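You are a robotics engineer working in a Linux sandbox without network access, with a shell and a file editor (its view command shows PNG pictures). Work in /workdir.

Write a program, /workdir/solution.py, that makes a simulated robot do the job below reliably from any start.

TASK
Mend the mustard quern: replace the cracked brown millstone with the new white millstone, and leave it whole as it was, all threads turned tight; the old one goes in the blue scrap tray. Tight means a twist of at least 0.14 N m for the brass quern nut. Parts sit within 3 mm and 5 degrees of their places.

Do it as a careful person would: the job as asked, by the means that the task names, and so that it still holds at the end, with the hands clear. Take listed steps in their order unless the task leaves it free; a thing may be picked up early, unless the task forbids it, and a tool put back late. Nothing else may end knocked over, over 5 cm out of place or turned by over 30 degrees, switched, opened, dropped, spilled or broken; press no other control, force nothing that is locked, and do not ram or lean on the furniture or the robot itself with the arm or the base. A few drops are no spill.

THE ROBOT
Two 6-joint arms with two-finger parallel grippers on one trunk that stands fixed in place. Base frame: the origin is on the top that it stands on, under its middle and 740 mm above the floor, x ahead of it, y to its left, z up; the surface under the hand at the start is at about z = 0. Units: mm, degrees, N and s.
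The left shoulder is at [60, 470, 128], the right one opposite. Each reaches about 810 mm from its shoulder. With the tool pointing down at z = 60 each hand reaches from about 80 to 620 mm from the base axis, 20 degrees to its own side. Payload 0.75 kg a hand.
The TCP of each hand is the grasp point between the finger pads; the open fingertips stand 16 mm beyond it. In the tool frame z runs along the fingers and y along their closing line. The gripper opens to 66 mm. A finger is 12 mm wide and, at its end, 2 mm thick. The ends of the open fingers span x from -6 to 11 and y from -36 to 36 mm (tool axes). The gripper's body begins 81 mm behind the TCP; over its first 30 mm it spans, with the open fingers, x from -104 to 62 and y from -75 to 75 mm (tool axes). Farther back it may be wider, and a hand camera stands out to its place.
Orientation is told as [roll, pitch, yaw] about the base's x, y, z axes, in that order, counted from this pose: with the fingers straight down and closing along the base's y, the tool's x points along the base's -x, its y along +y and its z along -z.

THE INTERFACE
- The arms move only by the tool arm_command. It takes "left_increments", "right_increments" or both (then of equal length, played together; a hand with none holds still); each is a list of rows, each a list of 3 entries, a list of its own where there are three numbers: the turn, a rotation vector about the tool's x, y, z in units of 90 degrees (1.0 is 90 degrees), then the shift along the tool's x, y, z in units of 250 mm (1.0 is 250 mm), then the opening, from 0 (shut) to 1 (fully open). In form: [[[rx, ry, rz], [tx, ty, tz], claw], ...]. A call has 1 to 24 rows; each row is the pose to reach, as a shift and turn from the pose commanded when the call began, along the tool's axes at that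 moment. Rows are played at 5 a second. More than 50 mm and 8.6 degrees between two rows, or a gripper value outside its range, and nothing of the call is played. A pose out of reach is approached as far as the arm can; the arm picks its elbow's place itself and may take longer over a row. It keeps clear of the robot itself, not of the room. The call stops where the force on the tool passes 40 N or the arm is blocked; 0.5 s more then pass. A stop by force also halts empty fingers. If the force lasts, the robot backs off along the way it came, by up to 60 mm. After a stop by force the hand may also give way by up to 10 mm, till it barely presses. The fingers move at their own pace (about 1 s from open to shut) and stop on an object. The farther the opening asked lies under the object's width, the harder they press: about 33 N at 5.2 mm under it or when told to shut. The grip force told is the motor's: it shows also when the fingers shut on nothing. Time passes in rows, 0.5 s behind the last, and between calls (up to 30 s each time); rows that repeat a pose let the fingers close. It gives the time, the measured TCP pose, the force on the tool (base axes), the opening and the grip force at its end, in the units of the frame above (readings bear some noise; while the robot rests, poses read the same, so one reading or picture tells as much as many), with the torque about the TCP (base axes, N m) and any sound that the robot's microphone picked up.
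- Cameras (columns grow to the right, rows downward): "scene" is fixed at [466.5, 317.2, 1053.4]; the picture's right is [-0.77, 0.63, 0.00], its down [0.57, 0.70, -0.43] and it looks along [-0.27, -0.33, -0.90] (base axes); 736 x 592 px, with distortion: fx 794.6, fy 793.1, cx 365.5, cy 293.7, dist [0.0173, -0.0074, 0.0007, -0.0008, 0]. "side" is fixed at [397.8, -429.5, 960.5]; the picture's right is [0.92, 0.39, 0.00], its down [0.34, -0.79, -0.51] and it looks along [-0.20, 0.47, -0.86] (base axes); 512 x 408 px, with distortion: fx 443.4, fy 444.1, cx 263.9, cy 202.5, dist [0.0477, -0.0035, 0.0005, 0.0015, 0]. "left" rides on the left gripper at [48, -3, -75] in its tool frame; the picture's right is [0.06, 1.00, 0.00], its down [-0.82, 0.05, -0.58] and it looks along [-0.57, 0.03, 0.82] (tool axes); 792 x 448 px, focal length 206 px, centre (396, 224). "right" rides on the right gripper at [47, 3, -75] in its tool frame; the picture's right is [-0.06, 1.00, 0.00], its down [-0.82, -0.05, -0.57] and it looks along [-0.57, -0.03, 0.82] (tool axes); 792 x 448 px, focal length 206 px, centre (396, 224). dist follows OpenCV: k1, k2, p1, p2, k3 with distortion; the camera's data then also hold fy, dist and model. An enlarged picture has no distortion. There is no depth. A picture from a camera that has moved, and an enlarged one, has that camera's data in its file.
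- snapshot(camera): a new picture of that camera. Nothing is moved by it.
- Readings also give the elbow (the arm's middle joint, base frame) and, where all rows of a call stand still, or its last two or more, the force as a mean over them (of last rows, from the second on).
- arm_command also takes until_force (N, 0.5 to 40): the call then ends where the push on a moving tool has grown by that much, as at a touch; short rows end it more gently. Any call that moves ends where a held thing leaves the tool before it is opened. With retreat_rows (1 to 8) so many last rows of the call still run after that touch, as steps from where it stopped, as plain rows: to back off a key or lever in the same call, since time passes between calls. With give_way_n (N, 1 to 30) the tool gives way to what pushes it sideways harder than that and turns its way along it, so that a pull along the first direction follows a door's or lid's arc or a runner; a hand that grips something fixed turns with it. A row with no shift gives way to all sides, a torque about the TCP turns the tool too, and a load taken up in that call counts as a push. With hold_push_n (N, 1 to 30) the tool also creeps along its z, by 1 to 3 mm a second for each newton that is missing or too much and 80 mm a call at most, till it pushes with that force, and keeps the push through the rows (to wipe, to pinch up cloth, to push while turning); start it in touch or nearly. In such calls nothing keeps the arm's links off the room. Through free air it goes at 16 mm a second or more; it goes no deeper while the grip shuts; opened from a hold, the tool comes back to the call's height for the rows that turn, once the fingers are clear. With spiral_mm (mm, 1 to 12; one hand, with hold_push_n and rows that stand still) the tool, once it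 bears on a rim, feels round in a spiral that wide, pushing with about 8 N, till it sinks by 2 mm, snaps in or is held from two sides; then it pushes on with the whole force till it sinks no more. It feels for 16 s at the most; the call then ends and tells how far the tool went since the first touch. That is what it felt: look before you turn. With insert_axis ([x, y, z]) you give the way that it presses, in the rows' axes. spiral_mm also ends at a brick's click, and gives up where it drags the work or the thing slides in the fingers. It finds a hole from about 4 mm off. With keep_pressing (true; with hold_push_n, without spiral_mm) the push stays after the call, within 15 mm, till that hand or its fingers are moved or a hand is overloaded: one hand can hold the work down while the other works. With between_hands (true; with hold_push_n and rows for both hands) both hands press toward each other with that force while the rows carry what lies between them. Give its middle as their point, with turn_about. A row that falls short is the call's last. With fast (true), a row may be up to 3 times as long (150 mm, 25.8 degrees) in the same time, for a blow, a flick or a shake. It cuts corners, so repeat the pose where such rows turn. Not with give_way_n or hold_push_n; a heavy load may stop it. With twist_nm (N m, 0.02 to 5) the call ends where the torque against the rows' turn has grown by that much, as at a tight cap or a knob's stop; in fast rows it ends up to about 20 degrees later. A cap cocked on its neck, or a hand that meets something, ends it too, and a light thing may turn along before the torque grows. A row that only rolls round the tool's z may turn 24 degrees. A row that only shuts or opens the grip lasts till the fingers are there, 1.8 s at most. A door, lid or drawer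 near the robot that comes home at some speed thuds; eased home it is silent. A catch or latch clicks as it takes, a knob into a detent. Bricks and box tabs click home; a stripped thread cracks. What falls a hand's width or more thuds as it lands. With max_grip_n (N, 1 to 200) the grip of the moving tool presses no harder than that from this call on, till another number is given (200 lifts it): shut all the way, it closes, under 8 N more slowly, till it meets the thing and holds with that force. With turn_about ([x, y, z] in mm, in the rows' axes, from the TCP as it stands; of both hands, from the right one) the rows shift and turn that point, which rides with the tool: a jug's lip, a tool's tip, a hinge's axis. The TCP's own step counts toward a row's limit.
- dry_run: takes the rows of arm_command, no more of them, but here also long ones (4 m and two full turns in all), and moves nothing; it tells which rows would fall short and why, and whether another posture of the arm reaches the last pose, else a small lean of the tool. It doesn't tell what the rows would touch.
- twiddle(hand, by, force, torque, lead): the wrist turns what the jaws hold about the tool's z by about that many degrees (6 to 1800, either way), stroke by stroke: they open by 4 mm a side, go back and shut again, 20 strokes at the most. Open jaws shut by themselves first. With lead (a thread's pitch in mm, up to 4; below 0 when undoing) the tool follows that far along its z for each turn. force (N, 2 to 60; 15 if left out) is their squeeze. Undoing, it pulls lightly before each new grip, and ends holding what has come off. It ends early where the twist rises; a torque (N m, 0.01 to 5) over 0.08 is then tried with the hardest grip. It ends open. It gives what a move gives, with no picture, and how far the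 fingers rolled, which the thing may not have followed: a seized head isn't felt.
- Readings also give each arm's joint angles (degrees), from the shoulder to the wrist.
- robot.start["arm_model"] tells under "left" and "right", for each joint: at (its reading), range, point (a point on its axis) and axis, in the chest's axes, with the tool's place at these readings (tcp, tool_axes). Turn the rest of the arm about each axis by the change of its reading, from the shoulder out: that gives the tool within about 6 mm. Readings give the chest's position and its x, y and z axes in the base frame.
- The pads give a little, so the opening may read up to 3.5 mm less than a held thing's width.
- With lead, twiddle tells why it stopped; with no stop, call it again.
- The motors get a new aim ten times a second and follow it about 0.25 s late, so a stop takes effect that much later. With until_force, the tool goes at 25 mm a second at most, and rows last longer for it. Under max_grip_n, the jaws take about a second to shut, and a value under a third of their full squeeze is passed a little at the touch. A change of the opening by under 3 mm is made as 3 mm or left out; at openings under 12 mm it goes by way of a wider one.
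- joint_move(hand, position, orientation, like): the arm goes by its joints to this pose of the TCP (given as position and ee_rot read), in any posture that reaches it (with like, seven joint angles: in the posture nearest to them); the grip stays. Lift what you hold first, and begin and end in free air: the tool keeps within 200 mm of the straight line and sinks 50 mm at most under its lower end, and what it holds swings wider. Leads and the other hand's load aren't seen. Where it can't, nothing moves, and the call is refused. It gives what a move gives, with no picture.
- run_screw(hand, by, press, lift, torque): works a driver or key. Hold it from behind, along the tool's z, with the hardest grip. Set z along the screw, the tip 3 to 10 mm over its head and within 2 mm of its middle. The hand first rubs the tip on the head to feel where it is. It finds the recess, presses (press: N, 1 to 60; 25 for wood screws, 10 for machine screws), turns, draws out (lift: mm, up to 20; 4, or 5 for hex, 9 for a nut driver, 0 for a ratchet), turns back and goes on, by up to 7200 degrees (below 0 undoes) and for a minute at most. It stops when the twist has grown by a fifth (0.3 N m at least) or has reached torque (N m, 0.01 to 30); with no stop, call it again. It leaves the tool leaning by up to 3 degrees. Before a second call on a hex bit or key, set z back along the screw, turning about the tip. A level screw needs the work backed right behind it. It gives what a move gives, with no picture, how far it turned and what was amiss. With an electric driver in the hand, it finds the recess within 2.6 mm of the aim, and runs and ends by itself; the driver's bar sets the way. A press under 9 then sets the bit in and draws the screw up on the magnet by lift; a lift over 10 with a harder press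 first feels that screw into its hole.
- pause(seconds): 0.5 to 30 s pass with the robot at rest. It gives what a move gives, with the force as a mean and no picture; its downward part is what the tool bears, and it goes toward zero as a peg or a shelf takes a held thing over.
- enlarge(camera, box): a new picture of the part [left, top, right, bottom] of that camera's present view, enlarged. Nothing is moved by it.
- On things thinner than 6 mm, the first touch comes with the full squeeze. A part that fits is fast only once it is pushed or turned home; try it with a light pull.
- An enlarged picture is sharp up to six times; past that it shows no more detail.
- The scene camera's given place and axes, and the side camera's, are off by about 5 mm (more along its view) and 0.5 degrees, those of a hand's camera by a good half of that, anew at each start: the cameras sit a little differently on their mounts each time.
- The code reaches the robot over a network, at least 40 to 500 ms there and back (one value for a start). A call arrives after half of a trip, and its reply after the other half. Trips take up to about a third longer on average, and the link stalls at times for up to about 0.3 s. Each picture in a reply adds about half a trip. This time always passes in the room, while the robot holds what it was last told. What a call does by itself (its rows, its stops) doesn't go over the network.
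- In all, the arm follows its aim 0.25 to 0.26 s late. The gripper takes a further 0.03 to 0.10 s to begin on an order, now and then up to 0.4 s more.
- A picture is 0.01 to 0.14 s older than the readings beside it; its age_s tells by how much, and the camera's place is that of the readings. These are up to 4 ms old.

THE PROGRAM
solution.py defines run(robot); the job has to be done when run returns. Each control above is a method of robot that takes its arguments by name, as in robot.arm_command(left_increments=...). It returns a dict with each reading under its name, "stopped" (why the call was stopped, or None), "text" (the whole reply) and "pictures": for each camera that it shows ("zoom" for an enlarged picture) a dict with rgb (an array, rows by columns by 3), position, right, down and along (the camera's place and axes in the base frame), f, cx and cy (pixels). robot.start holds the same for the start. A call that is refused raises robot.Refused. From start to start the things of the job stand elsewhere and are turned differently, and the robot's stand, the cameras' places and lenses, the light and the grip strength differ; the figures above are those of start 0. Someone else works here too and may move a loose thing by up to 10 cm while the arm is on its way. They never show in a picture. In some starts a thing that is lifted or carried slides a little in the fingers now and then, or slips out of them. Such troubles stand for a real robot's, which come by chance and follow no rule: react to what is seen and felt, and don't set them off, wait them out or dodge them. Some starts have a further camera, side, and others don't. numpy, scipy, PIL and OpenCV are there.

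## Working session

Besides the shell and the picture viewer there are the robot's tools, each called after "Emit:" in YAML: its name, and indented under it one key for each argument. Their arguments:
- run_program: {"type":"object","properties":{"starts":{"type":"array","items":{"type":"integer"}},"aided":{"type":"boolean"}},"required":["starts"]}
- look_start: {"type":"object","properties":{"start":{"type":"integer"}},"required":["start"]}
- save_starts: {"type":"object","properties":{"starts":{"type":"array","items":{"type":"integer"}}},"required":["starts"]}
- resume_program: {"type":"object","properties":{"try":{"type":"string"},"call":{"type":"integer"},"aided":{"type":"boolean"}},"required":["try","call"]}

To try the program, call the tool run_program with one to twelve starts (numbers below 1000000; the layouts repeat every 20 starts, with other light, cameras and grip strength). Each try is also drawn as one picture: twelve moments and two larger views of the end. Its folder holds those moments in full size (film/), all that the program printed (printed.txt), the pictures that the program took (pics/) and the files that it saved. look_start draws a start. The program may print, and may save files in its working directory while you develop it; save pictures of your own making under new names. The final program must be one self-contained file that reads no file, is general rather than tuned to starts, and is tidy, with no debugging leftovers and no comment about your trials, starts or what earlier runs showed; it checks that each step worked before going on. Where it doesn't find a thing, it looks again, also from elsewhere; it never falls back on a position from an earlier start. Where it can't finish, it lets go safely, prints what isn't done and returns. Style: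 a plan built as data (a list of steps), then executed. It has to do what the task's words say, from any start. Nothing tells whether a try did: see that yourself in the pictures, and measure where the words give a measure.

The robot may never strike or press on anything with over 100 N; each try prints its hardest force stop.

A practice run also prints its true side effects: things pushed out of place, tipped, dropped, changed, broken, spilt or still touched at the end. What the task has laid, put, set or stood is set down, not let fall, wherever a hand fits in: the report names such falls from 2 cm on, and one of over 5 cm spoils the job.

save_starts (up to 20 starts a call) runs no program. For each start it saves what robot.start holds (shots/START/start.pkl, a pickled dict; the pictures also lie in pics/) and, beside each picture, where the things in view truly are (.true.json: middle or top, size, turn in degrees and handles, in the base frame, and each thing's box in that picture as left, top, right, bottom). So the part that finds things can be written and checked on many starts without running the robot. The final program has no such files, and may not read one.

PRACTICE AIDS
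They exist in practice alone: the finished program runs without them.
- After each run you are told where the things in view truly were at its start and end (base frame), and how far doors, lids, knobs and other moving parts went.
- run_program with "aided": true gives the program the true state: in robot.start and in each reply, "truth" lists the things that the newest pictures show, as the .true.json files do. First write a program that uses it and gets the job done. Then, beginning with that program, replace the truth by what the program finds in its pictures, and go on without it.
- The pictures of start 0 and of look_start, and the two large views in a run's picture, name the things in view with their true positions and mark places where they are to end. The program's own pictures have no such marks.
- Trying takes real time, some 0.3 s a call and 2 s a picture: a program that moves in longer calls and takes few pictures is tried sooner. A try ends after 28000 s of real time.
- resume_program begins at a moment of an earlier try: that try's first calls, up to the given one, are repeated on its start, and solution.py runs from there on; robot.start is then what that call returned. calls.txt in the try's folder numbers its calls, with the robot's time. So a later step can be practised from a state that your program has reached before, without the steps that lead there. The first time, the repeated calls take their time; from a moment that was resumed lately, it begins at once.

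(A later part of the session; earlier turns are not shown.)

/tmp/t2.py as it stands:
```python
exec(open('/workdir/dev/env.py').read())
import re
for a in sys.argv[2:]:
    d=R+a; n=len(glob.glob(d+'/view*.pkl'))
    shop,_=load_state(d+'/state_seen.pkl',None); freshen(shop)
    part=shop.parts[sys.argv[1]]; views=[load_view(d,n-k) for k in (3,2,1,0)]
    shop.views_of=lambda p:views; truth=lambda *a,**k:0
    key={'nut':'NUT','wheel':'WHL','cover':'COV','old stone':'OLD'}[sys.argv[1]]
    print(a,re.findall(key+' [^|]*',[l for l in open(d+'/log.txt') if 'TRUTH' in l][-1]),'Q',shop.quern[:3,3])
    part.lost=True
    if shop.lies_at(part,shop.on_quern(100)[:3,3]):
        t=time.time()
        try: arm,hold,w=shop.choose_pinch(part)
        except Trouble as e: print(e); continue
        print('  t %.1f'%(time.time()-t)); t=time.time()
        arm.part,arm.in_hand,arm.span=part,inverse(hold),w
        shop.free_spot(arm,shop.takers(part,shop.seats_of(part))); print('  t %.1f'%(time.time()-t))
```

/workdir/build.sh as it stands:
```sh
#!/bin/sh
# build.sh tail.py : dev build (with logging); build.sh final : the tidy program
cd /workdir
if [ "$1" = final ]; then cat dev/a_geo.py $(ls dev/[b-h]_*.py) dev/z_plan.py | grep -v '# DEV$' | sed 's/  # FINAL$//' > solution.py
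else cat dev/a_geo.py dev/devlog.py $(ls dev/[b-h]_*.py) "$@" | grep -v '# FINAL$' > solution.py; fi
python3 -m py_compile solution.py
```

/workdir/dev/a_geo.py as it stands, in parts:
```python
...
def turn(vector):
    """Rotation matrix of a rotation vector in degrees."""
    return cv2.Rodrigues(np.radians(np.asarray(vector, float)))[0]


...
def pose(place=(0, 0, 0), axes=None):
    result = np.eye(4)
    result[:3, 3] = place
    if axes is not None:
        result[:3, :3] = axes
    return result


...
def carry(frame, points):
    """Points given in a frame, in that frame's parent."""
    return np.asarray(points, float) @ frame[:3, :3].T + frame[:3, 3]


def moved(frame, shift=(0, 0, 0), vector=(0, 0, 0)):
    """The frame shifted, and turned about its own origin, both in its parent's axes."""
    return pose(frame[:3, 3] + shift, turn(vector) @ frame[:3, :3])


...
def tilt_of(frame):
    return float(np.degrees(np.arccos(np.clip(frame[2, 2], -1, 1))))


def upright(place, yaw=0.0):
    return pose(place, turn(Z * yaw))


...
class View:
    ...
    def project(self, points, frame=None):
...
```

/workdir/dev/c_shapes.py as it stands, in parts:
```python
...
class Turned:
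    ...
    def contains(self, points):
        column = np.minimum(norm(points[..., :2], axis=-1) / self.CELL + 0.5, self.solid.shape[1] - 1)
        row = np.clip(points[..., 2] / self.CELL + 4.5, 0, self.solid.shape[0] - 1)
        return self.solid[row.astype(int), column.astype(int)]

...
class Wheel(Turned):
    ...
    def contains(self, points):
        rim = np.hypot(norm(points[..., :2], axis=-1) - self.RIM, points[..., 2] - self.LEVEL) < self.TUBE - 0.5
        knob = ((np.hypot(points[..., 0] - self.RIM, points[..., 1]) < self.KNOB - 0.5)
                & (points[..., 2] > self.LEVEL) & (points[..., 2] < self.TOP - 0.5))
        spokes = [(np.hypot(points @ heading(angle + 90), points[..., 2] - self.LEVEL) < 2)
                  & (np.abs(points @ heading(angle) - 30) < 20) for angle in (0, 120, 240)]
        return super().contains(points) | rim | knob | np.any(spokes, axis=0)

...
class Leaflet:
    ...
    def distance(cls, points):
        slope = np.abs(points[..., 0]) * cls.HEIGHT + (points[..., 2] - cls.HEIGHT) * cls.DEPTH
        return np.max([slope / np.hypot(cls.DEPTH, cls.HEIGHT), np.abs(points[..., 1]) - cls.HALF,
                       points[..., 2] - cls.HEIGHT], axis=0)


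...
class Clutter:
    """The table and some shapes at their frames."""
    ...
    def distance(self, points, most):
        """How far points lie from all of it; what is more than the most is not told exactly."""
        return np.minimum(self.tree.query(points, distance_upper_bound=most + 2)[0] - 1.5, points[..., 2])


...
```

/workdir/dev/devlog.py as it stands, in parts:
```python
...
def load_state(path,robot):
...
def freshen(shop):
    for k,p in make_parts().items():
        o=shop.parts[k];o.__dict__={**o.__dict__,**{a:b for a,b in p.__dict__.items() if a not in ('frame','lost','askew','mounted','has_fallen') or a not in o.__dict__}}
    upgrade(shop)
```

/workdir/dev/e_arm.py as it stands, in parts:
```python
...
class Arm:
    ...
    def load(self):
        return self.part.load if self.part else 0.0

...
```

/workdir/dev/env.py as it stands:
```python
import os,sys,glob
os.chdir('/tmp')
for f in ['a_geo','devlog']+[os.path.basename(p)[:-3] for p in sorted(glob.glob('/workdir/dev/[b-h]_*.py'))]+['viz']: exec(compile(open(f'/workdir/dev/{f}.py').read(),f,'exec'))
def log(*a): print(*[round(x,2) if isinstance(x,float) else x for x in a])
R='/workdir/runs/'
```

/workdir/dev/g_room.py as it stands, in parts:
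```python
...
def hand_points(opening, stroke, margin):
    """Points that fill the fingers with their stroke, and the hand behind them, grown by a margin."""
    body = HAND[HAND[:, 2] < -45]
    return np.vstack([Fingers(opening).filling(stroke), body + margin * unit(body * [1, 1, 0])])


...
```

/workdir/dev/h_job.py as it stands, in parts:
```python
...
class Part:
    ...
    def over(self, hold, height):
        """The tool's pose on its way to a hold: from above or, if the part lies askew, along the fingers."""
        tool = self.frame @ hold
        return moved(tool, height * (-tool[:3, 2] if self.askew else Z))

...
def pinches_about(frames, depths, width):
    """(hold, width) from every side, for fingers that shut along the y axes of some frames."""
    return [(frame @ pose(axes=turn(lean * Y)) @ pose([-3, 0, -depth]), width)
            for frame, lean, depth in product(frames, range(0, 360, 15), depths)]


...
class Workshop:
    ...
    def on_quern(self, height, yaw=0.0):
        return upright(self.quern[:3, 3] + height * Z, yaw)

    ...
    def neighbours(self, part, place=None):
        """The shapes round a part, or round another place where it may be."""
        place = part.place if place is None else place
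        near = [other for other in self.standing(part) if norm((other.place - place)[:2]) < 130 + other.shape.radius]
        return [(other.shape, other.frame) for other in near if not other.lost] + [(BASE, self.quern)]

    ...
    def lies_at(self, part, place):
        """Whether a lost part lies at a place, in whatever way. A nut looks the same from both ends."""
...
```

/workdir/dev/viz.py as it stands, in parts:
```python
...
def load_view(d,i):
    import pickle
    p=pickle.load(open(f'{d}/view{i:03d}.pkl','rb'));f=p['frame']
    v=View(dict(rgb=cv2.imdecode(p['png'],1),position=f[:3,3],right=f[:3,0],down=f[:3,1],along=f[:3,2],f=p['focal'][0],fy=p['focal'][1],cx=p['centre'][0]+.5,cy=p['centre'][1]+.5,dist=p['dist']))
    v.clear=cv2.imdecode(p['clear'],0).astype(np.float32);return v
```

```bash
cd /workdir; cat dev/f_find.py; cat dev/x11.py; cat dev/gremlin.txt; cat dev/devlog.py
```

```text
# ---------------------------------------------------------------- finding things by colour

def above(values, limit, softness=0.08):
    return np.clip((values - limit) / (2 * softness) + 0.5, 0, 1)


def colour_maps(view):
    """How much each pixel looks like each colour, judged against the table's own."""
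    if not hasattr(view, "maps"):
        colour, rgb = table_colour(view), blur(view.rgb, 0.7)
        warm, cool = np.moveaxis(tint(rgb) - tint(colour), -1, 0)
        light = np.log((rgb[..., 1] + 6) / (colour[1] + 6))
        grey = above(warm, 0.09, 0.04) * above(-warm, -0.42) * above(cool, 0.02, 0.04) * above(-cool, -0.4)
        yellow = above(warm, 0.14) * above(-cool, 0.28)
        view.maps = {
            "table": table_mask(view, colour),
            "red": above(warm, 0.72, 0.12) * above(cool, -0.32),
            "yellow": yellow,
            "brass": np.maximum(yellow, above(warm, 0.1, 0.04) * above(light, 0.25, 0.1)),
            "brown": above(warm, 0.3) * above(-warm, -0.75) * above(cool, -0.36) * above(-cool, -0.08),
            "wood": above(warm, 0.14, 0.04) * above(-warm, -0.68) * above(cool, -0.44) * above(-cool, -0.12),
            "white": grey * above(light, 0.12, 0.12),
            "black": grey * above(-light, 0.45, 0.15),
            "blue": above(cool - warm, 0.45, 0.12) * above(cool, 0.3),
        }
        view.maps = {name: np.asarray(values, np.float32) for name, values in view.maps.items()}
    return view.maps


def plan_view(view, image, height, low, high, cell):
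    """An image of the view resampled on a level grid; also the grid's points and what of it is seen."""
    x, y = np.meshgrid(np.arange(low[0], high[0], cell), np.arange(low[1], high[1], cell), indexing="ij")
    points = np.stack([x, y, np.full_like(x, height)], -1).astype(float)
    pixels = view.project(points)
    seen = (sample(view.clear, pixels) > 0.99).astype(np.float32)
    return sample(image, pixels) * seen, points, seen


def share_of(view, colour, place, radius):
    """How much of what is seen of a level disc has a colour; 1 if hardly any of it is seen."""
    values, points, seen = plan_view(view, colour_maps(view)[colour], place[2], place - radius, place + radius, 2.0)
    within = norm(points - place, axis=-1) < radius
    return (values[within].sum() + 20) / (seen[within].sum() + 20)


def tray_misfit(view, frame):
    """How much of a picture contradicts a tray at a frame, in parts of its area: table within it, or blue beside it."""
    def area(margin):
        image = np.zeros_like(view.clear)
        corners = level_grid((-1, -1), (2, 2), 2) * (Tray.HALF + margin + Tray.OBLONG * X)
        pixels = view.project(carry(frame, np.vstack([corners, corners + Tray.height * Z])))
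        return cv2.fillConvexPoly(image, cv2.convexHull(np.clip(pixels, -4000, 4000).astype(np.int32)), 1)

    maps, within = colour_maps(view), area(-6)
    wrong = maps["table"] * within + maps["blue"] * (area(40) - area(4))
    return (wrong * view.clear).sum() / (1 + (within * (view.clear + 0.2)).sum())


def level_grid(low, high, cell):
    """Points on the table between two corners."""
    return np.mgrid[low[0]:high[0]:cell, low[1]:high[1]:cell, 0:1].reshape(3, -1).T


def ring(inner, outer, height, oblong=None):
    """Points spread over a level ring or, given by how much it is longer along x, over an oblong band."""
    steps = np.arange(48)
    out = np.stack([heading(137.5 * step) for step in steps])
    radii = inner + (outer - inner) * (steps[:, None] * 0.414 % 1)
    if oblong is not None:
        return out / np.abs(out).max(1, keepdims=True) * (radii + oblong * X) + height * Z
    return out * radii + height * Z


def find_pattern(view, pattern, stances, low, high):
    """The frame between two corners at which a pattern of colours fits best, and its fit (up to 1).

    pattern: (colour, points on the thing, weight); stances: the frames in which the thing may rest at x = y = 0.
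    """
    maps = colour_maps(view)

    def fit(places, stance, count):
        total = 0.0
        for colour, points, weight in pattern:
            pixels = view.project(places[:, None] + carry(stance, points[:count]))
            seen = sample(view.clear, pixels)
            enough = count * (0.6 if weight > 0 else 0.3)
            total += weight * (sample(maps[colour], pixels) * seen).sum(1) / np.maximum(seen.sum(1), enough)
        return total

    coarse, fine, found = level_grid(low, high, 5.0), level_grid((-3, -3), (3.1, 3.1), 1.5), []
    for stance in stances:
        places = (coarse[np.argsort(fit(coarse, stance, 16))[-40:], None] + fine).reshape(-1, 3)
        scores = fit(places, stance, 48)
        peak = (scores > scores.max() - 0.02) & (norm(places - places[scores.argmax()], axis=1) < 12)
        found.append((moved(stance, places[peak].mean(0)), float(scores.max())))
    return max(found, key=lambda entry: entry[1])


def find_trace(view, colour, radius, table, low, high):
    """Where between two corners a colour covers most of a table that was bare; None if it is nowhere."""
    values, points, _ = plan_view(view, colour_maps(view)[colour], 15, low, high, 4.0)
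    values = blur(values * table.was_bare(points), 0.15 * radius)
    return points.reshape(-1, 3)[values.argmax()] if values.max() > 0.1 else None


def find_leaflet(view, low, high):
    """The likeliest frame of a leaflet that stands between two corners and faces the robot, and its fit."""
    maps = colour_maps(view)
    table = blur(maps["table"], 2)
    paper = blur(cv2.dilate(maps["white"] * (1 - maps["table"]), disc(2)), 2)
    face = Leaflet.on_front(*(values.ravel() for values in np.meshgrid(np.linspace(-0.9, 0.9, 5), [0.1, 0.4, 0.8])))
    across = np.concatenate([np.linspace(-0.9, 0.9, 12), np.repeat([-1, 1], 6)])
    up = np.concatenate([np.zeros(12), np.tile(np.linspace(0.08, 0.8, 6), 2)])
    within = Leaflet.on_front(across * 0.96, np.maximum(up, 0.04))
    beyond = Leaflet.on_front(across * 1.05, up) + np.outer(up == 0, 11 * X)

    def fit(places, yaw):
        def at(image, points):
            return sample(image, view.project(places[:, None] + points @ turn(Z * yaw).T))
        return (at(paper, within) * at(table, beyond)).mean(1) + (0.2 * at(paper, face) - at(table, face)).mean(1)

    def best_of(places, yaws):
        found = []
        for yaw in yaws:
            chosen = places[unit(places) @ heading(yaw) < -0.5]
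            if len(chosen):
                scores = fit(chosen, yaw)
                found.append((scores.max(), chosen[scores.argmax()], yaw))
        return max(found, key=lambda entry: entry[0])

    _, place, yaw = best_of(level_grid(low, high, 14.0), np.arange(0, 360, 5))
    score, place, yaw = best_of(level_grid(place - 24, place + 24, 4.0), yaw + np.arange(-6, 7, 1.5))
    log('leaflet', place, yaw, score)  # DEV
    return upright(place, yaw), score


def colour_round(views, frame, colour, offsets, usual):
    """For each degree that some points are turned about a frame's axis: how much more than usual they show a colour."""
    points = carry(frame, np.stack([offsets @ turn(Z * angle).T for angle in range(360)]))
    total = 0.0
    for view in views:
        pixels = view.project(points)
        total += ((sample(colour_maps(view)[colour], pixels) - usual) * sample(view.clear, pixels)).mean(1)
    return total


def spoke_turn(views, frame):
    """By how much a wheel's spokes are turned from those of a frame."""
    red = colour_round(views, frame, "red", np.arange(22.0, 44.0, 2)[:, None] * X + WHEEL.LEVEL * Z, 0.2)
    return wrap(np.argmax(sum(np.roll(red, shift) for shift in range(-3, 4)).reshape(3, 120).sum(0)), 120)


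def knob_signs(views, frame):
    """For each spoke of a wheel, how much speaks for the wooden knob standing at its end, or against it."""
    return colour_round(views, frame, "wood", WHEEL.RIM * X + np.arange(40.0, 62.0, 3)[:, None] * Z, 0.9)[::120]


def hole_turn(views, frame):
    """By how much a stone's six feed holes are turned from those of a frame."""
    angles, dark = np.arange(0.0, 360.0, 2.0), 0.0
    for view in views:
        pixels = view.project(carry(frame, [21 * heading(angle) + 26 * Z for angle in angles]))
        light = sample(blur(view.rgb[..., 1], 1.0), pixels)
        dark += (np.median(light) - light) * sample(view.clear, pixels)
    return float(np.degrees(np.angle(dark @ np.exp(6j * np.radians(angles)))) / 6)


def measure(shape, frame, views, freedom, others=(), reach=4.0):
    """Like fit_outline, but a wheel or a stone may be turned about its axis by any angle."""
    frame, share = fit_outline(shape, frame, views, freedom, others, reach)
    if shape in (WHEEL, STONE):
        frame = frame @ upright((0, 0, 0), (spoke_turn if shape is WHEEL else hole_turn)(views, frame))
        frame, share = fit_outline(shape, frame, views, np.minimum(freedom, 2), others, 1.0)
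    return frame, share


def edge_layers(view, colour, spread):
    """For each of eight directions, how much edge faces that way within a spread of each pixel, on or beside a colour."""
    down, right = np.gradient(blur(np.sqrt(view.rgb + 12), 0.8), axis=(0, 1))
    strengths = np.array([2 * norm(right * x + down * y, axis=-1) for x, y, _ in map(heading, np.arange(8) * 22.5)])
    near = cv2.dilate(colour_maps(view)[colour], disc(spread + 2))
    layers = np.float32(strengths / (strengths + 1.5) * (strengths > 0.9 * strengths.max(0)) * near)
    layers = np.array([blur(cv2.dilate(layer, disc(spread)), spread / 2) for layer in layers])
    return layers - layers.mean(0) / 2


def edge_under(view, layers, shape, frame, shifts):
    """How much edge lies under the outlines of a shape, for each of many shifts of its frame."""
    points, tangents = (np.vstack(values) for values in zip(*shape.outlines(carry(inverse(frame), view.place))))
    chosen = np.linspace(0, len(points) - 1, 60).astype(int)
    chosen = chosen[~hidden(carry(frame, points[chosen]), view.place, shape, frame)]
    points, ahead = carry(frame, points[chosen]), carry(frame, points[chosen] + tangents[chosen])
    right, down = (view.project(ahead) - view.project(points)).T
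    facing = np.round(np.degrees(np.arctan2(right, -down)) / 22.5).astype(int) % 8
    pixels = np.clip(view.project(shifts[:, None] + points) + 0.5, 0, view.size - 1).astype(int)
    return layers[facing, pixels[..., 1], pixels[..., 0]].mean(1)


def likely_middles(shape, colour, views, place, others, step):
    """Points round a place where a fallen shape may have its middle, and which of the views see each."""
    points = np.mgrid[-120:120:step, -120:120:step, 4:165:step].reshape(3, -1).T + place * [1, 1, 0]
    shown = np.array([sample(blur(colour_maps(view)[colour] * view.clear, shape.radius * view.scale_at(place) / 4),
                             view.project(points)) for view in views])
    chosen = np.flatnonzero((shown > 0.25).sum(0) > 1)
    room = Clutter(others).distance(points[chosen], shape.radius + 3)
    chosen = chosen[(room > 3) & (room < shape.radius + 3)]
    points, shown = points[chosen], shown[:, chosen]
    if not len(points):
        return points, shown
    seen = np.array([(sample(view.clear, view.project(points)) > 0.99)
                     & ~np.any([hidden(points, view.place, *other) for other in others], axis=0) for view in views])
    chosen = np.argsort(-(shown * seen).sum(0) / (seen.sum(0) + 0.5))[:min(6000, (seen.sum(0) > 1).sum())]
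    return points[chosen], seen[:, chosen]


def find_fallen(shape, colour, views, place, others, guesses):
    """Search several views for a shape that may lie anyhow round a place, or at one of some guessed frames.

    Returns the frame that explains most edges, and its merit, which grows with their share and number.
    """
    step, middle, found = 2.6 + 0.08 * shape.radius, middle_of(shape), []
    points, seen = likely_middles(shape, colour, views, place, others, step)
    layers = [edge_layers(view, colour, 0.45 * step * view.scale_at(place)) for view in views]
    for attitude in attitudes(180)[:90 if shape is NUT else 180] if len(points) else []:
        frame, shifts = moved(attitude @ pose(-middle), points.mean(0)), points - points.mean(0)
        scores = sum(edge_under(view, edges, shape, frame, shifts) * sees for view, edges, sees in zip(views, layers, seen))
        scores /= seen.sum(0) + 0.5
        found += [(scores[index], moved(frame, shifts[index])) for index in np.argsort(-scores)[:3]]
    frames = list(guesses)
    for _, frame in sorted(found, key=lambda entry: -entry[0]):
        if len(frames) < 16 and all(norm(carry(frame, middle) - carry(other, middle)) > 2 * step
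                                    or frame[:3, 2] @ other[:3, 2] < 0.9 for other in frames):
            frames.append(frame)

    def refine(frame):
        frame, share = measure(shape, frame, views, [4, 4, 4, 10, 10, 10], others, step)
        if shape is WHEEL:
            frame = frame @ upright((0, 0, 0), 120 * np.argmax(knob_signs(views, frame)))
        frame, share = fit_outline(shape, frame, views, [2, 2, 2, 4, 4, 4], others, 2)
        count = sum(EdgeProbe(view, shape, frame, others, 1).count for view in views)
        return (share - 0.55) * np.sqrt(count), frame, share

    fits = sorted(map(refine, frames), key=lambda fit: -fit[0])
    for merit, frame, share in fits[:4]: log('    fallen?', carry(frame, shape.height / 2 * Z).round(0), 't%.0f merit %.1f share %.2f' % (tilt_of(frame), merit, share))  # DEV
    return fits[0][1], fits[0][0]


WHEEL_PATTERN = [("red", ring(48, 53, 30), 0.8), ("red", ring(7, 12, 36), 0.2),
                 ("red", ring(59, 64, 30), -0.6), ("red", ring(36, 42, 30), -0.4)]
NUT_PATTERN = [("brass", ring(6, 12, 14), 0.7), ("table", ring(24, 32, 4), 0.3),
               ("brass", ring(19, 30, 14), -0.6), ("brass", ring(0, 2, 14), -0.1)]
COVER_PATTERN = [("yellow", ring(38, 51, 45), 0.6), ("yellow", ring(20, 34, 70), 0.4), ("yellow", ring(60, 68, 30), -0.7)]
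WHITE_PATTERN = [("white", ring(30, 47, 26), 0.85), ("black", ring(0, 11, 40), 0.15), ("white", ring(56, 68, 26), -0.9)]
BROWN_PATTERN = [("brown", ring(30, 47, 26), 0.85), ("black", ring(0, 11, 40), 0.15), ("brown", ring(54, 62, 26), -0.3)]
TRAY_PATTERN = [("blue", ring(0, 50, 15, Tray.OBLONG), 0.4), ("blue", ring(54, 68, 30, Tray.OBLONG), 0.6),
                ("blue", ring(74, 86, 24, Tray.OBLONG), -0.9)]
import json
G = json.load(open('/workdir/dev/gremlin.txt'))
_play, _carry_out = Arm.play, carry_out
def play(self, poses, claws=None, **options):
    if G.get('shop') and self.part and self.part.name == G['now'] and claws is None and G['step'] in G['title']:
        shop = G['shop']; offset = self.tool[:3, 3] - self.sent[:3, 3]
        for i, frame in enumerate(poses):
            place = carry(frame, self.in_hand[:3, 3]) + offset - shop.quern[:3, 3]
            r = norm(place[:2])
            if place[2] > G['z'] and (r <= G['r'] if G.get('back') else r >= G['r']):
                poses = (poses + [poses[-1]] * 3)[:i + 3]; claw = self.claw
                _play(self, poses, [claw] * i + [(self.width + 10) / 66] * 3, **options)
                self.grip(0); G['now'] = None; G['done'] = True
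                log('!!! GREMLIN', place); truth(self.robot, True)
                return False
    return _play(self, poses, claws, **options)
Arm.play = play
def carry_out(shop, title, action, name):
    if 'shop' not in G:
        S = int(os.getcwd().split('start')[-1].split('_')[0]); rng = np.random.default_rng(S + G.get('seed', 0))
        G['now'], G['step'], radii, zs = G['cases'][S % len(G['cases'])]
        G['back'] = any(w in G['step'] for w in ('back', 'white', 'start')) and radii[1] > 0
        G['r'], G['z'] = max(0, rng.uniform(*radii)), rng.uniform(*zs); G['shop'] = shop
    G['title'] = title
    if not G['stop']:
        return _carry_out(shop, title, action, name)
    log('#####', title)
    try:
        action(shop, *([shop.parts[name]] if name else []))
        return True
    except Trouble as trouble:
        log('!!! TROUBLE', trouble); save_state((shop, shop.number), shop.robot, f'c{shop.robot.n}')
        if not G.get('done'):
            return carry_out(shop, title, action, name)
    shop.withdraw(); v = shop.picture(); zoom_at(shop.robot, v, shop.quern[:3, 3] + 70 * Z, 130)
    arm, first, last = shop.turner(); arm.claw = 1.0
    for yaw in (first, (first + last) / 2, last):
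        shop.go(arm, pointing_down(shop.quern[:3, 3] + 215 * Z, yaw)); arm.look()
    truth(shop.robot, True); save_state((shop, shop.number), shop.robot, 'seen')
    shop.give_up = lambda: None
    globals()['print'] = lambda *a, file=None, **k: file and __import__('builtins').print(*a, file=file, **k)
    return False
{"stop":true,"cases":[["cover","cover off",[2,35],[140,141]],["cracked millstone","cracked",[2,35],[140,141]],["cover","cover off",[35,75],[140,141]],["cracked millstone","cracked",[35,75],[140,141]],["cover","cover off",[75,125],[140,141]],["cracked millstone","cracked",[75,125],[140,141]]]}
import pickle, time
np.set_printoptions(precision=2,suppress=True,linewidth=220)
_LOG=open('log.txt','a'); _VIEWS=[]
def log(*a):
    print(*[round(x,2) if isinstance(x,float) else x for x in a],file=_LOG,flush=True)
def keep_view(v):
    _VIEWS.append(1)
    pickle.dump(dict(png=cv2.imencode('.png',v.rgb.astype(np.uint8))[1],frame=v.frame,focal=v.focal,centre=v.centre,dist=v.dist,clear=cv2.imencode('.png',v.clear.astype(np.uint8))[1]),open('view%03d.pkl'%len(_VIEWS),'wb'))
    log('  view',len(_VIEWS))
import os, io
class Counted:
    def __init__(s,robot,n=0): s.__dict__.update(_r=robot,n=n,start=robot.start,Refused=robot.Refused,last=None)
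    def __getattr__(s,name):
        f=getattr(s._r,name)
        def g(**k):
            s.n+=1; s.last=f(**k); return s.last
        return g
def _named():
    return {k:v for k,v in globals().items() if (isinstance(v,type) and v.__module__==__name__) or (k.isupper() and type(v).__module__==__name__) or (callable(v) and getattr(v,'__module__',0)==__name__)}
def save_state(obj,robot,tag):
    ids={id(v):k for k,v in _named().items()}; ids[id(robot)]='@robot'
    class P(pickle.Pickler):
        def persistent_id(s,o):
            if isinstance(o,np.ndarray) and o.shape==(920,1240,3): return '@points'
            if isinstance(o,np.ndarray) and o.shape==(920,1240):
                import hashlib; h='map_'+hashlib.md5(o.tobytes()).hexdigest()[:8]+'.npy'
                if not os.path.exists(h): np.save(h,o.astype(np.float16))
                return '@'+h
            return ids.get(id(o))
        def reducer_override(s,o):
            if isinstance(o,View):
                d={k:v for k,v in o.__dict__.items() if k!='maps'}; d['rgb']=o.rgb.astype(np.uint8); d['clear']=o.clear.astype(np.uint8)
                return _unview,(d,)
            return NotImplemented
    P(open(f'state_{tag}.pkl','wb')).dump((robot.n,len(_VIEWS),obj)); log('== STATE',tag,'call',robot.n)
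def _unview(d):
    v=View.__new__(View); v.__dict__.update(d); v.rgb=v.rgb.astype(np.float32); v.clear=v.clear.astype(np.float32); return v
def load_state(path,robot):
    class U(pickle.Unpickler):
        def persistent_load(s,k):
            if k=='@robot': return robot
            if k=='@points': return TableMap().points
            if k.startswith('@map'): return np.load(os.path.join(os.path.dirname(path),k[1:])).astype(np.float32)
            return globals()[k]
    n,v,obj=U(open(path,'rb')).load()
    if robot is not None: robot.n=n
    return obj
def resumed(robot):
    if robot.start.get('time_s',1)>0:
        st=load_state(open('/workdir/dev/resume.txt').read().strip(),robot)
        for k,p in make_parts().items():
            o=st[0].parts[k];o.__dict__={**o.__dict__,**{a:b for a,b in p.__dict__.items() if a not in ('frame','lost','askew','mounted','has_fallen') or a not in o.__dict__}}
            if o.__dict__.pop('dropped',0): o.lost=True
        upgrade(st[0])
        return st
def truth(robot,fresh=False,only=''):
    r=robot.snapshot(camera='scene') if fresh or 'truth' not in (robot.last or {}) else robot.last
    log('  TRUTH',*['%s %d,%d,%d y%d t%d |'%({'new':'NEW','yel':'COV','red':'WHL','bra':'NUT','cra':'OLD'}.get(t['name'][:3],t['name']),*t['centre'],t['yaw'],t['tilt']) for t in r.get('truth',[]) if 'centre' in t and 'leaf' not in t['name'] and 'tray' not in t['name'] and (not only or any(o in t['name'] for o in only.split()))])
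def tell(a,t):
    r=a.reply;s=a.side;log(t,r['time_s'],'tool',a.tool[:3,3],'w',a.width,r[s+'_gripper_force'],'F',a.force,r[s+'_ft_torque'],r['stopped'] or '',*[l for l in r['text'].split('\n') if not l.startswith(('left_','right_','chest','time')) and 'joints allow' not in l])
def zoom_at(robot,sc,p,half=75):
    c=sc.project(p);h=half*sc.scale_at(p)
    v=View(robot.enlarge(camera='scene',box=[max(0,int(c[0]-h*1.24)),max(0,int(c[1]-h)),min(736,int(c[0]+h*1.24)),min(592,int(c[1]+h))])['pictures']['zoom']);keep_view(v);return v
def held_truth(a):
    if not a.part: return
    key={'brass nut':'bra','hand wheel':'red','cover':'yel','cracked millstone':'cra','white millstone':'new'}[a.part.name]
    for t in a.reply.get('truth',[]):
        if t['name'].startswith(key):
            f=a.tool@a.in_hand; c=carry(f,Z*a.part.shape.height/2)
            log('    held',a.reply['time_s'],'z %.0f'%f[2,3],'true-est',(np.array(t['centre'])-c).round(0),'tilt',t['tilt'],'%.0f'%tilt_of(f),'w',a.width)
def keep_joints(a,rows,push,learn):
    import json
    tool,pts,axes=a.chain.solve(a.angles);lev=tool[:3,3]-pts
    json.dump(dict(side=a.side,t=a.reply['time_s'],goal=list(rows[-1]),first=list(rows[0]),got=list(a.angles),bias=list(a.bias),band=list(a.band),push=list(push),learn=bool(learn),adrift=a.adrift,part=a.part.name if a.part else '',m=list((lev[:,0]*axes[:,1]-lev[:,1]*axes[:,0])/300),F=list(a.force),z=tool[2,3]),f:=open('joints.txt','a'));f.write('\n');f.close()
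TIPPED=ON_RIM=[]
def wheel_rightings(): pass
def nut_rightings(): pass
def upgrade(shop):
    shop.__dict__.setdefault('bad_spots',[])
    if not hasattr(shop.table,'bare'): shop.table.bare=shop.table.weight.copy()
    if WHEEL in shop.yaws: shop.quern=upright(shop.quern[:3,3],shop.yaws[WHEEL])
    for a in shop.arms: a.__dict__.setdefault('span',a.part.width if a.part else 0)
def freshen(shop):
    for k,p in make_parts().items():
        o=shop.parts[k];o.__dict__={**o.__dict__,**{a:b for a,b in p.__dict__.items() if a not in ('frame','lost','askew','mounted','has_fallen') or a not in o.__dict__}}
    upgrade(shop)
```

```bash
cd /workdir; ./build.sh dev/z_plan.py; python3 /tmp/t2.py nut 037_start107 037_start108 037_start119 037_start100 2>&1 | cut -c1-200 | tail -40
```

```text
037_start107 ['NUT 157,35,122 y124 t61 '] Q [128.48  25.57   1.75]
    fallen? [153.  31. 123.] t62 merit 8.2 share 0.85
    fallen? [208.  26.  32.] t83 merit 3.2 share 0.70
    fallen? [152.  27. 115.] t24 merit 2.8 share 0.68
    fallen? [153.  30. 118.] t11 merit 2.6 share 0.66
  lies brass nut [147.65  28.22 119.62] 61.94 mounted False askew True
no hand can get at the brass nut
037_start108 ['NUT 175,50,118 y-46 t180 '] Q [166.04  23.69  -0.72]
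    fallen? [173.  54. 118.] t2 merit 9.4 share 0.91
    fallen? [173.  54. 118.] t2 merit 9.2 share 0.90
    fallen? [173.  54. 118.] t2 merit 9.2 share 0.90
    fallen? [173.  54. 118.] t2 merit 9.1 share 0.90
  lies brass nut [173.13  53.99 110.92] 1.62 mounted False askew True
no hand can get at the brass nut
037_start119 ['NUT 265,44,122 y-119 t64 '] Q [271.85  29.49   1.38]
    fallen? [269.  54. 123.] t64 merit 7.9 share 0.84
    fallen? [272.  53. 114.] t63 merit 2.9 share 0.68
    fallen? [232.  34. 115.] t85 merit 2.8 share 0.68
    fallen? [269.  53. 112.] t57 merit 2.6 share 0.67
  lies brass nut [270.69  48.08 119.64] 63.98 mounted False askew True
no hand can get at the brass nut
037_start100 ['NUT 201,-48,124 y-106 t96 '] Q [196.7  -70.26  -1.53]
    fallen? [216. -47. 123.] t84 merit 7.6 share 0.85
    fallen? [216. -48. 123.] t96 merit 7.5 share 0.85
    fallen? [212. -47. 122.] t72 merit 2.8 share 0.66
    fallen? [212. -42. 120.] t10 merit 2.7 share 0.65
  lies brass nut [209.71 -44.95 122.62] 84.22 mounted False askew True
  pinch 9 5 -24.47 right w 12 lean 13 rel 90 stance 43 room 4.83
  t 0.4
  spot chosen [ 360. -160.    0.] 67.84 8.49 1.0 43.05
  t 0.2
```

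```bash
cd /workdir; cat dev/viz.py | head -40; cat > /tmp/t3.py <<'E'
exec(open('/workdir/dev/env.py').read())
ims=[]
for a in sys.argv[1:]:
    d=R+a; n=len(glob.glob(d+'/view*.pkl'))
    shop,_=load_state(d+'/state_seen.pkl',None); freshen(shop)
    for k in (2,0):
        v=load_view(d,n-k); c=v.project(shop.quern[:3,3]+120*Z).astype(int)
        h=90; im=v.rgb[max(0,c[1]-h):c[1]+h,max(0,c[0]-h):c[0]+h].astype(np.uint8)
        ims.append(cv2.resize(im,(400,400),interpolation=cv2.INTER_CUBIC))
rows=[np.hstack(ims[i::2]) for i in range(2)]
cv2.imwrite('/tmp/o.png',np.vstack(rows)[...,::-1])
E
python3 /tmp/t3.py 037_start107 037_start108 037_start119
```

```text
def draw(view,things,mag=1,crop=None):
    im=np.ascontiguousarray((255*(np.clip(view.rgb,0,255)/255)**.8).astype(np.uint8)[...,::-1])
    im=cv2.resize(im,None,fx=mag,fy=mag,interpolation=cv2.INTER_CUBIC);allp=[]
    for i,(sh,fr) in enumerate(things):
        p=EdgeProbe(view,sh,fr,[t for j,t in enumerate(things) if j!=i],2)
        if p.count:
            allp.append(p.pixels)
            for x in p.pixels: cv2.circle(im,tuple(((x+.5)*mag*16-8).astype(int)),16,[(255,255,0),(255,0,255),(0,255,0),(0,0,255)][i%4],-1,cv2.LINE_AA,4)
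    if crop and allp:
        a=np.vstack(allp);c=((a.min(0)+a.max(0))/2*mag).astype(int)
        im=np.pad(im,((crop,crop),(crop,crop),(0,0)))[c[1]+crop//2:c[1]+crop//2+crop,c[0]+crop//2:c[0]+crop//2+crop]
    return im
def grid(ims,cols):
    ims=list(ims)
    h=max(i.shape[0] for i in ims);w=max(i.shape[1] for i in ims)
    ims=[np.pad(i,((0,h-i.shape[0]),(0,w-i.shape[1]),(0,0))) for i in ims]
    while len(ims)%cols: ims.append(ims[0]*0)
    return np.vstack([np.hstack(ims[i:i+cols]) for i in range(0,len(ims),cols)])
def refine_dims(shape,data):
    """data: list of (view,frame,others): per outline group solve radial and axial change"""
    G={}
    for v,fr,oth in data:
        p=EdgeProbe(v,shape,fr,oth,3)
        if not p.count: continue
        off,w,near=p.pulls(np.zeros(6),1.2)
        rad=unit((p.points-fr[:3,3])-np.outer((p.points-fr[:3,3])@fr[:3,2],fr[:3,2]))
        J=np.c_[(p.jacobian[:,:3]*rad).sum(1),p.jacobian[:,:3]@fr[:3,2]]
        for g in set(p.group): k=p.group==g;G.setdefault(g,[]).append(np.c_[J[k],off[k],w[k],near[k]])
    for g in sorted(G):
        A=np.vstack(G[g]);w=np.sqrt(A[:,3]);x=np.linalg.solve((A[:,:2]*w[:,None]).T@(A[:,:2]*w[:,None])+np.eye(2)*.3,(A[:,:2]*w[:,None]).T@(A[:,2]*w))
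        print('   ',g,len(A),'dr,dz',x.round(1),'near %.2f w %.2f'%(A[:,4].mean(),A[:,3].mean()))
np.set_printoptions(precision=2,suppress=True,linewidth=200)
def load_view(d,i):
    import pickle
    p=pickle.load(open(f'{d}/view{i:03d}.pkl','rb'));f=p['frame']
    v=View(dict(rgb=cv2.imdecode(p['png'],1),position=f[:3,3],right=f[:3,0],down=f[:3,1],along=f[:3,2],f=p['focal'][0],fy=p['focal'][1],cx=p['centre'][0]+.5,cy=p['centre'][1]+.5,dist=p['dist']))
    v.clear=cv2.imdecode(p['clear'],0).astype(np.float32);return v
```

View /tmp/o.png

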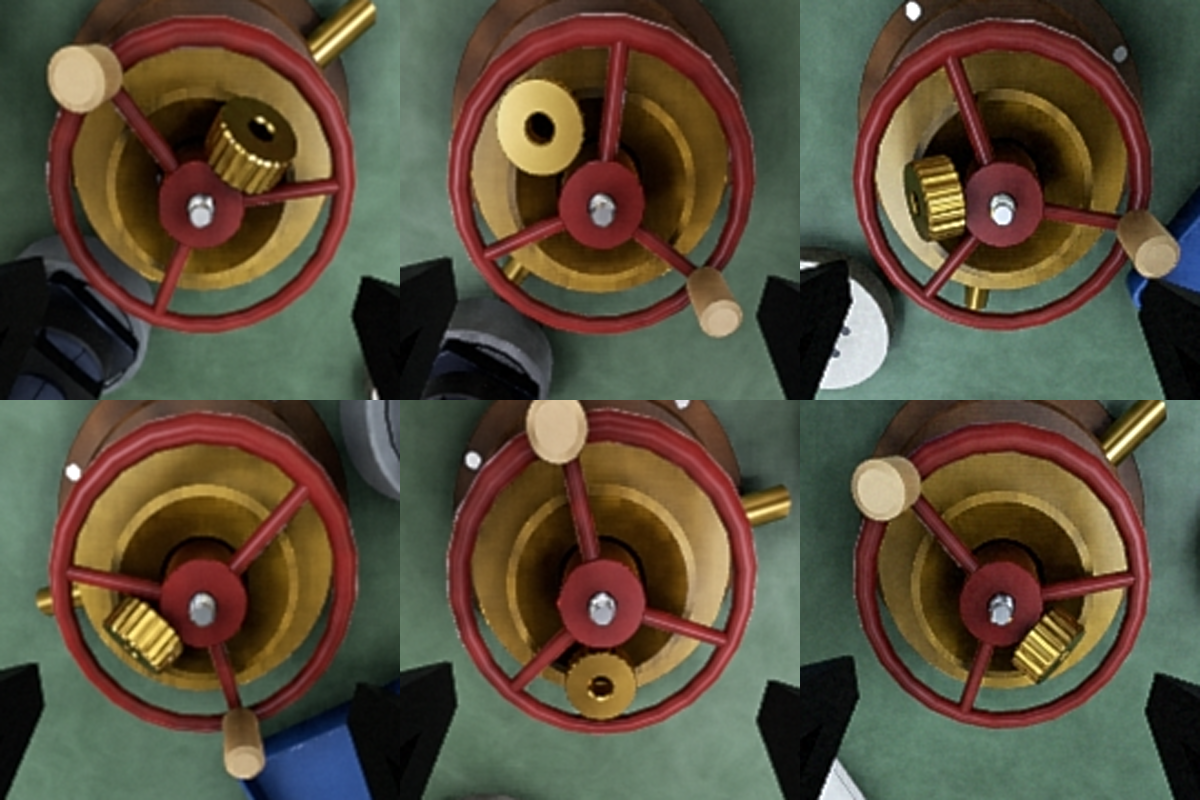

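```bash
cd /workdir; cat > /tmp/t4.py <<'E'
exec(open('/workdir/dev/env.py').read())
import pickle
truth=lambda *a,**k:0
try: F=pickle.load(open('/tmp/frames.pkl','rb'))
except: F={}
for a in sys.argv[1:]:
    d=R+a; n=len(glob.glob(d+'/view*.pkl'))
    shop,_=load_state(d+'/state_seen.pkl',None); freshen(shop)
    part=shop.parts['nut']
    if a not in F:
        views=[load_view(d,n-k) for k in (3,2,1,0)]; shop.views_of=lambda p:views
        part.lost=True; shop.lies_at(part,shop.on_quern(100)[:3,3]); F[a]=part.frame
    part.frame,part.askew,part.lost,part.mounted=F[a],True,False,False
    clutter=Clutter(shop.neighbours(part))
    across=[upright(7*Z,y) for y in range(0,360,15)]; faces=[pose(7*Z,turn(g*X)) for g in (-90,90)]
    for extra in (14,10,8):
      for name,P in (('across',pinches_about(across,[11,13,15],26)),('faces',pinches_about(faces,[17,21],12))):
        out=[]
        for hold,width in P:
            tool,back=part.over(hold,0),part.over(hold,50)
            if tilt_of(tool)<125: continue
            if part.shape.contains(carry(hold,hand_points(width+6,0,3))).any(): continue
            hand=hand_points(width+extra,extra/2-3,5)
            room=[clutter.distance(carry(f,hand),4).min() for f in (tool,moved(tool,12*Z),back)]
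            out.append((min(room),np.round(room,1),round(180-tilt_of(tool)),round(180-tilt_of(hold)),round(-(hold[:3,3]-7*Z)@hold[:3,2])))
        out.sort(key=lambda e:-e[0]); print(a[-3:],extra,name,[o[1:] for o in out[:3]])
pickle.dump(F,open('/tmp/frames.pkl','wb'))
E
python3 /tmp/t4.py 037_start107 037_start108 037_start119 037_start100 037_start112 2>&1 | grep -v fallen | sed 's/array//g' | cut -c1-200
```

```text
  lies brass nut [147.65  28.22 119.62] 61.94 mounted False askew True
107 14 across [(([  2.3, 128. , 163.1]), 20, 45, 15), (([  2.1, 128. , 163.1]), 20, 45, 15), (([  1.1, 129.6, 166.7]), 11, 60, 15)]
107 14 faces [(([ -0.9,   2.1, 153.6]), 42, 90, 21), (([ -0.9,   2.1, 153.6]), 42, 90, 21), (([ -0.9,   1.3, 139.5]), 53, 90, 21)]
107 10 across [(([  2.4, 128.4, 163.5]), 20, 45, 15), (([  2.4, 128.4, 163.5]), 20, 45, 15), (([  1.4, 130. , 167.1]), 11, 60, 15)]
107 10 faces [(([ -0.9,   3.5, 154.6]), 42, 90, 21), (([ -0.9,   3. , 113.1]), 53, 90, 21), (([ -0.9,   3.5, 154.6]), 42, 90, 21)]
107 8 across [(([  2.6, 128.6, 163.7]), 20, 45, 15), (([  2.6, 128.6, 163.7]), 20, 45, 15), (([  1.5, 127.2, 157.1]), 33, 30, 15)]
107 8 faces [(([ -0.7,   4.4, 155.1]), 42, 90, 21), (([ -0.9,   4.4, 155.1]), 42, 90, 21), (([ -1. ,   2.4, 163.4]), 30, 90, 21)]
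  lies brass nut [173.13  53.99 110.92] 1.62 mounted False askew True
108 14 across [(([  0.3, 126.8, 162.7]), 16, 15, 15), (([  0.3, 126.8, 162.7]), 16, 15, 15), (([ -0.3, 126.7, 162.7]), 16, 15, 15)]
108 14 faces []
108 10 across [(([  0.9, 126.9, 163.4]), 14, 15, 15), (([  0.9, 126.8, 162.8]), 16, 15, 15), (([  0.7, 126.8, 162.8]), 16, 15, 15)]
108 10 faces []
108 8 across [(([  1.4, 126.9, 163.4]), 14, 15, 15), (([  1.3, 126.9, 163.4]), 14, 15, 15), (([  1.1, 126.8, 162.8]), 16, 15, 15)]
108 8 faces []
  lies brass nut [270.69  48.08 119.64] 63.98 mounted False askew True
119 14 across [(([  1.5, 126.8, 162.1]), 19, 75, 15), (([  1.5, 126.8, 162.1]), 19, 75, 15), (([  0.5, 129.7, 159.2]), 34, 30, 15)]
119 14 faces [(([ -1. ,   1.8, 144.3]), 52, 90, 21), (([ -1. ,   0.5, 161.8]), 26, 90, 17), (([ -1. ,  -0.9, 115. ]), 52, 90, 17)]
119 10 across [(([  1.8, 128.3, 164.6]), 15, 60, 15), (([  1.7, 128.3, 164.6]), 15, 60, 15), (([  1.5, 127.4, 162.6]), 19, 75, 15)]
119 10 faces [(([ -1. ,   2.7, 166.3]), 26, 90, 21), (([ -1. ,   2.7, 144.3]), 52, 90, 21), (([ -1. ,   2.7, 117.5]), 52, 90, 21)]
119 8 across [(([  2.6, 128.6, 164.8]), 15, 60, 15), (([  2.2, 128.6, 164.8]), 15, 60, 15), (([  2.1, 129.8, 159.3]), 34, 30, 15)]
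119 8 faces [(([ -0.9,   2.9, 158.1]), 38, 90, 21), (([ -0.9,   2.9, 158.1]), 38, 90, 21), (([ -0.9,   4.3, 156.5]), 40, 90, 21)]
  lies brass nut [209.71 -44.95 122.62] 84.22 mounted False askew True
100 14 across [(([ -0.6,  -0.2, 151.1]), 34, 75, 15), (([ -0.8,   0.4, 157.7]), 20, 75, 11), (([ -0.8,  -0.8, 138.9]), 49, 45, 13)]
100 14 faces [(([125.4, 137.4, 174.1]), 13, 90, 21), (([125.4, 137.4, 174.1]), 13, 90, 21), (([  2.9, 135.4, 167.8]), 27, 90, 21)]
100 10 across [(([ -0.7,  -0.6, 132.3]), 51, 60, 15), (([ -0.7,  -0.4, 131.4]), 51, 60, 15), (([ -0.7,   0.5, 148.9]), 34, 75, 11)]
100 10 faces [(([125.6, 137.6, 174.3]), 13, 90, 21), (([125.6, 137.6, 174.3]), 13, 90, 21), (([  4. , 135.6, 168. ]), 27, 90, 21)]
100 8 across [(([ -0.7,  -0.6, 132.3]), 51, 60, 15), (([ -0.7,  -0.5, 131.1]), 51, 60, 13), (([ -0.7,  -0.6, 129.4]), 52, 105, 13)]
100 8 faces [(([125.7, 137.7, 174.4]), 13, 90, 21), (([125.7, 137.7, 174.4]), 13, 90, 21), (([  4.1, 133.8, 170.5]), 13, 90, 17)]
  lies brass nut [182.99  13.96 122.94] 81.86 mounted False askew True
112 14 across [(([ -0.6,   0.3, 103.3]), 53, 30, 11), (([ -0.6,   2.3, 163.2]), 18, 75, 15), (([ -0.6, 129.3, 165.6]), 15, 90, 15)]
112 14 faces [(([  2.5, 118.6, 143.1]), 43, 90, 21), (([  2.3, 133.1, 157.5]), 43, 90, 21), (([  1.7, 135.2, 167.1]), 29, 90, 21)]
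112 10 across [(([ -0.4, 129.7, 166. ]), 15, 90, 15), (([ -0.4, 128.2, 161. ]), 26, 105, 15), (([ -0.4, 129.7, 166. ]), 15, 90, 15)]
112 10 faces [(([  2.9, 118.6, 143.1]), 43, 90, 21), (([  2.7, 133.4, 157.8]), 43, 90, 21), (([  2.5, 135.5, 167.4]), 29, 90, 21)]
112 8 across [(([ -0.4, 128.4, 161.3]), 26, 105, 15), (([ -0.5, 129.9, 166.3]), 15, 90, 15), (([ -0.5, 129.9, 166.3]), 15, 90, 15)]
112 8 faces [(([  3.4, 118.6, 143.1]), 43, 90, 21), (([  3.3, 133.5, 158. ]), 43, 90, 21), (([  2.9, 135.6, 167.5]), 29, 90, 21)]
```

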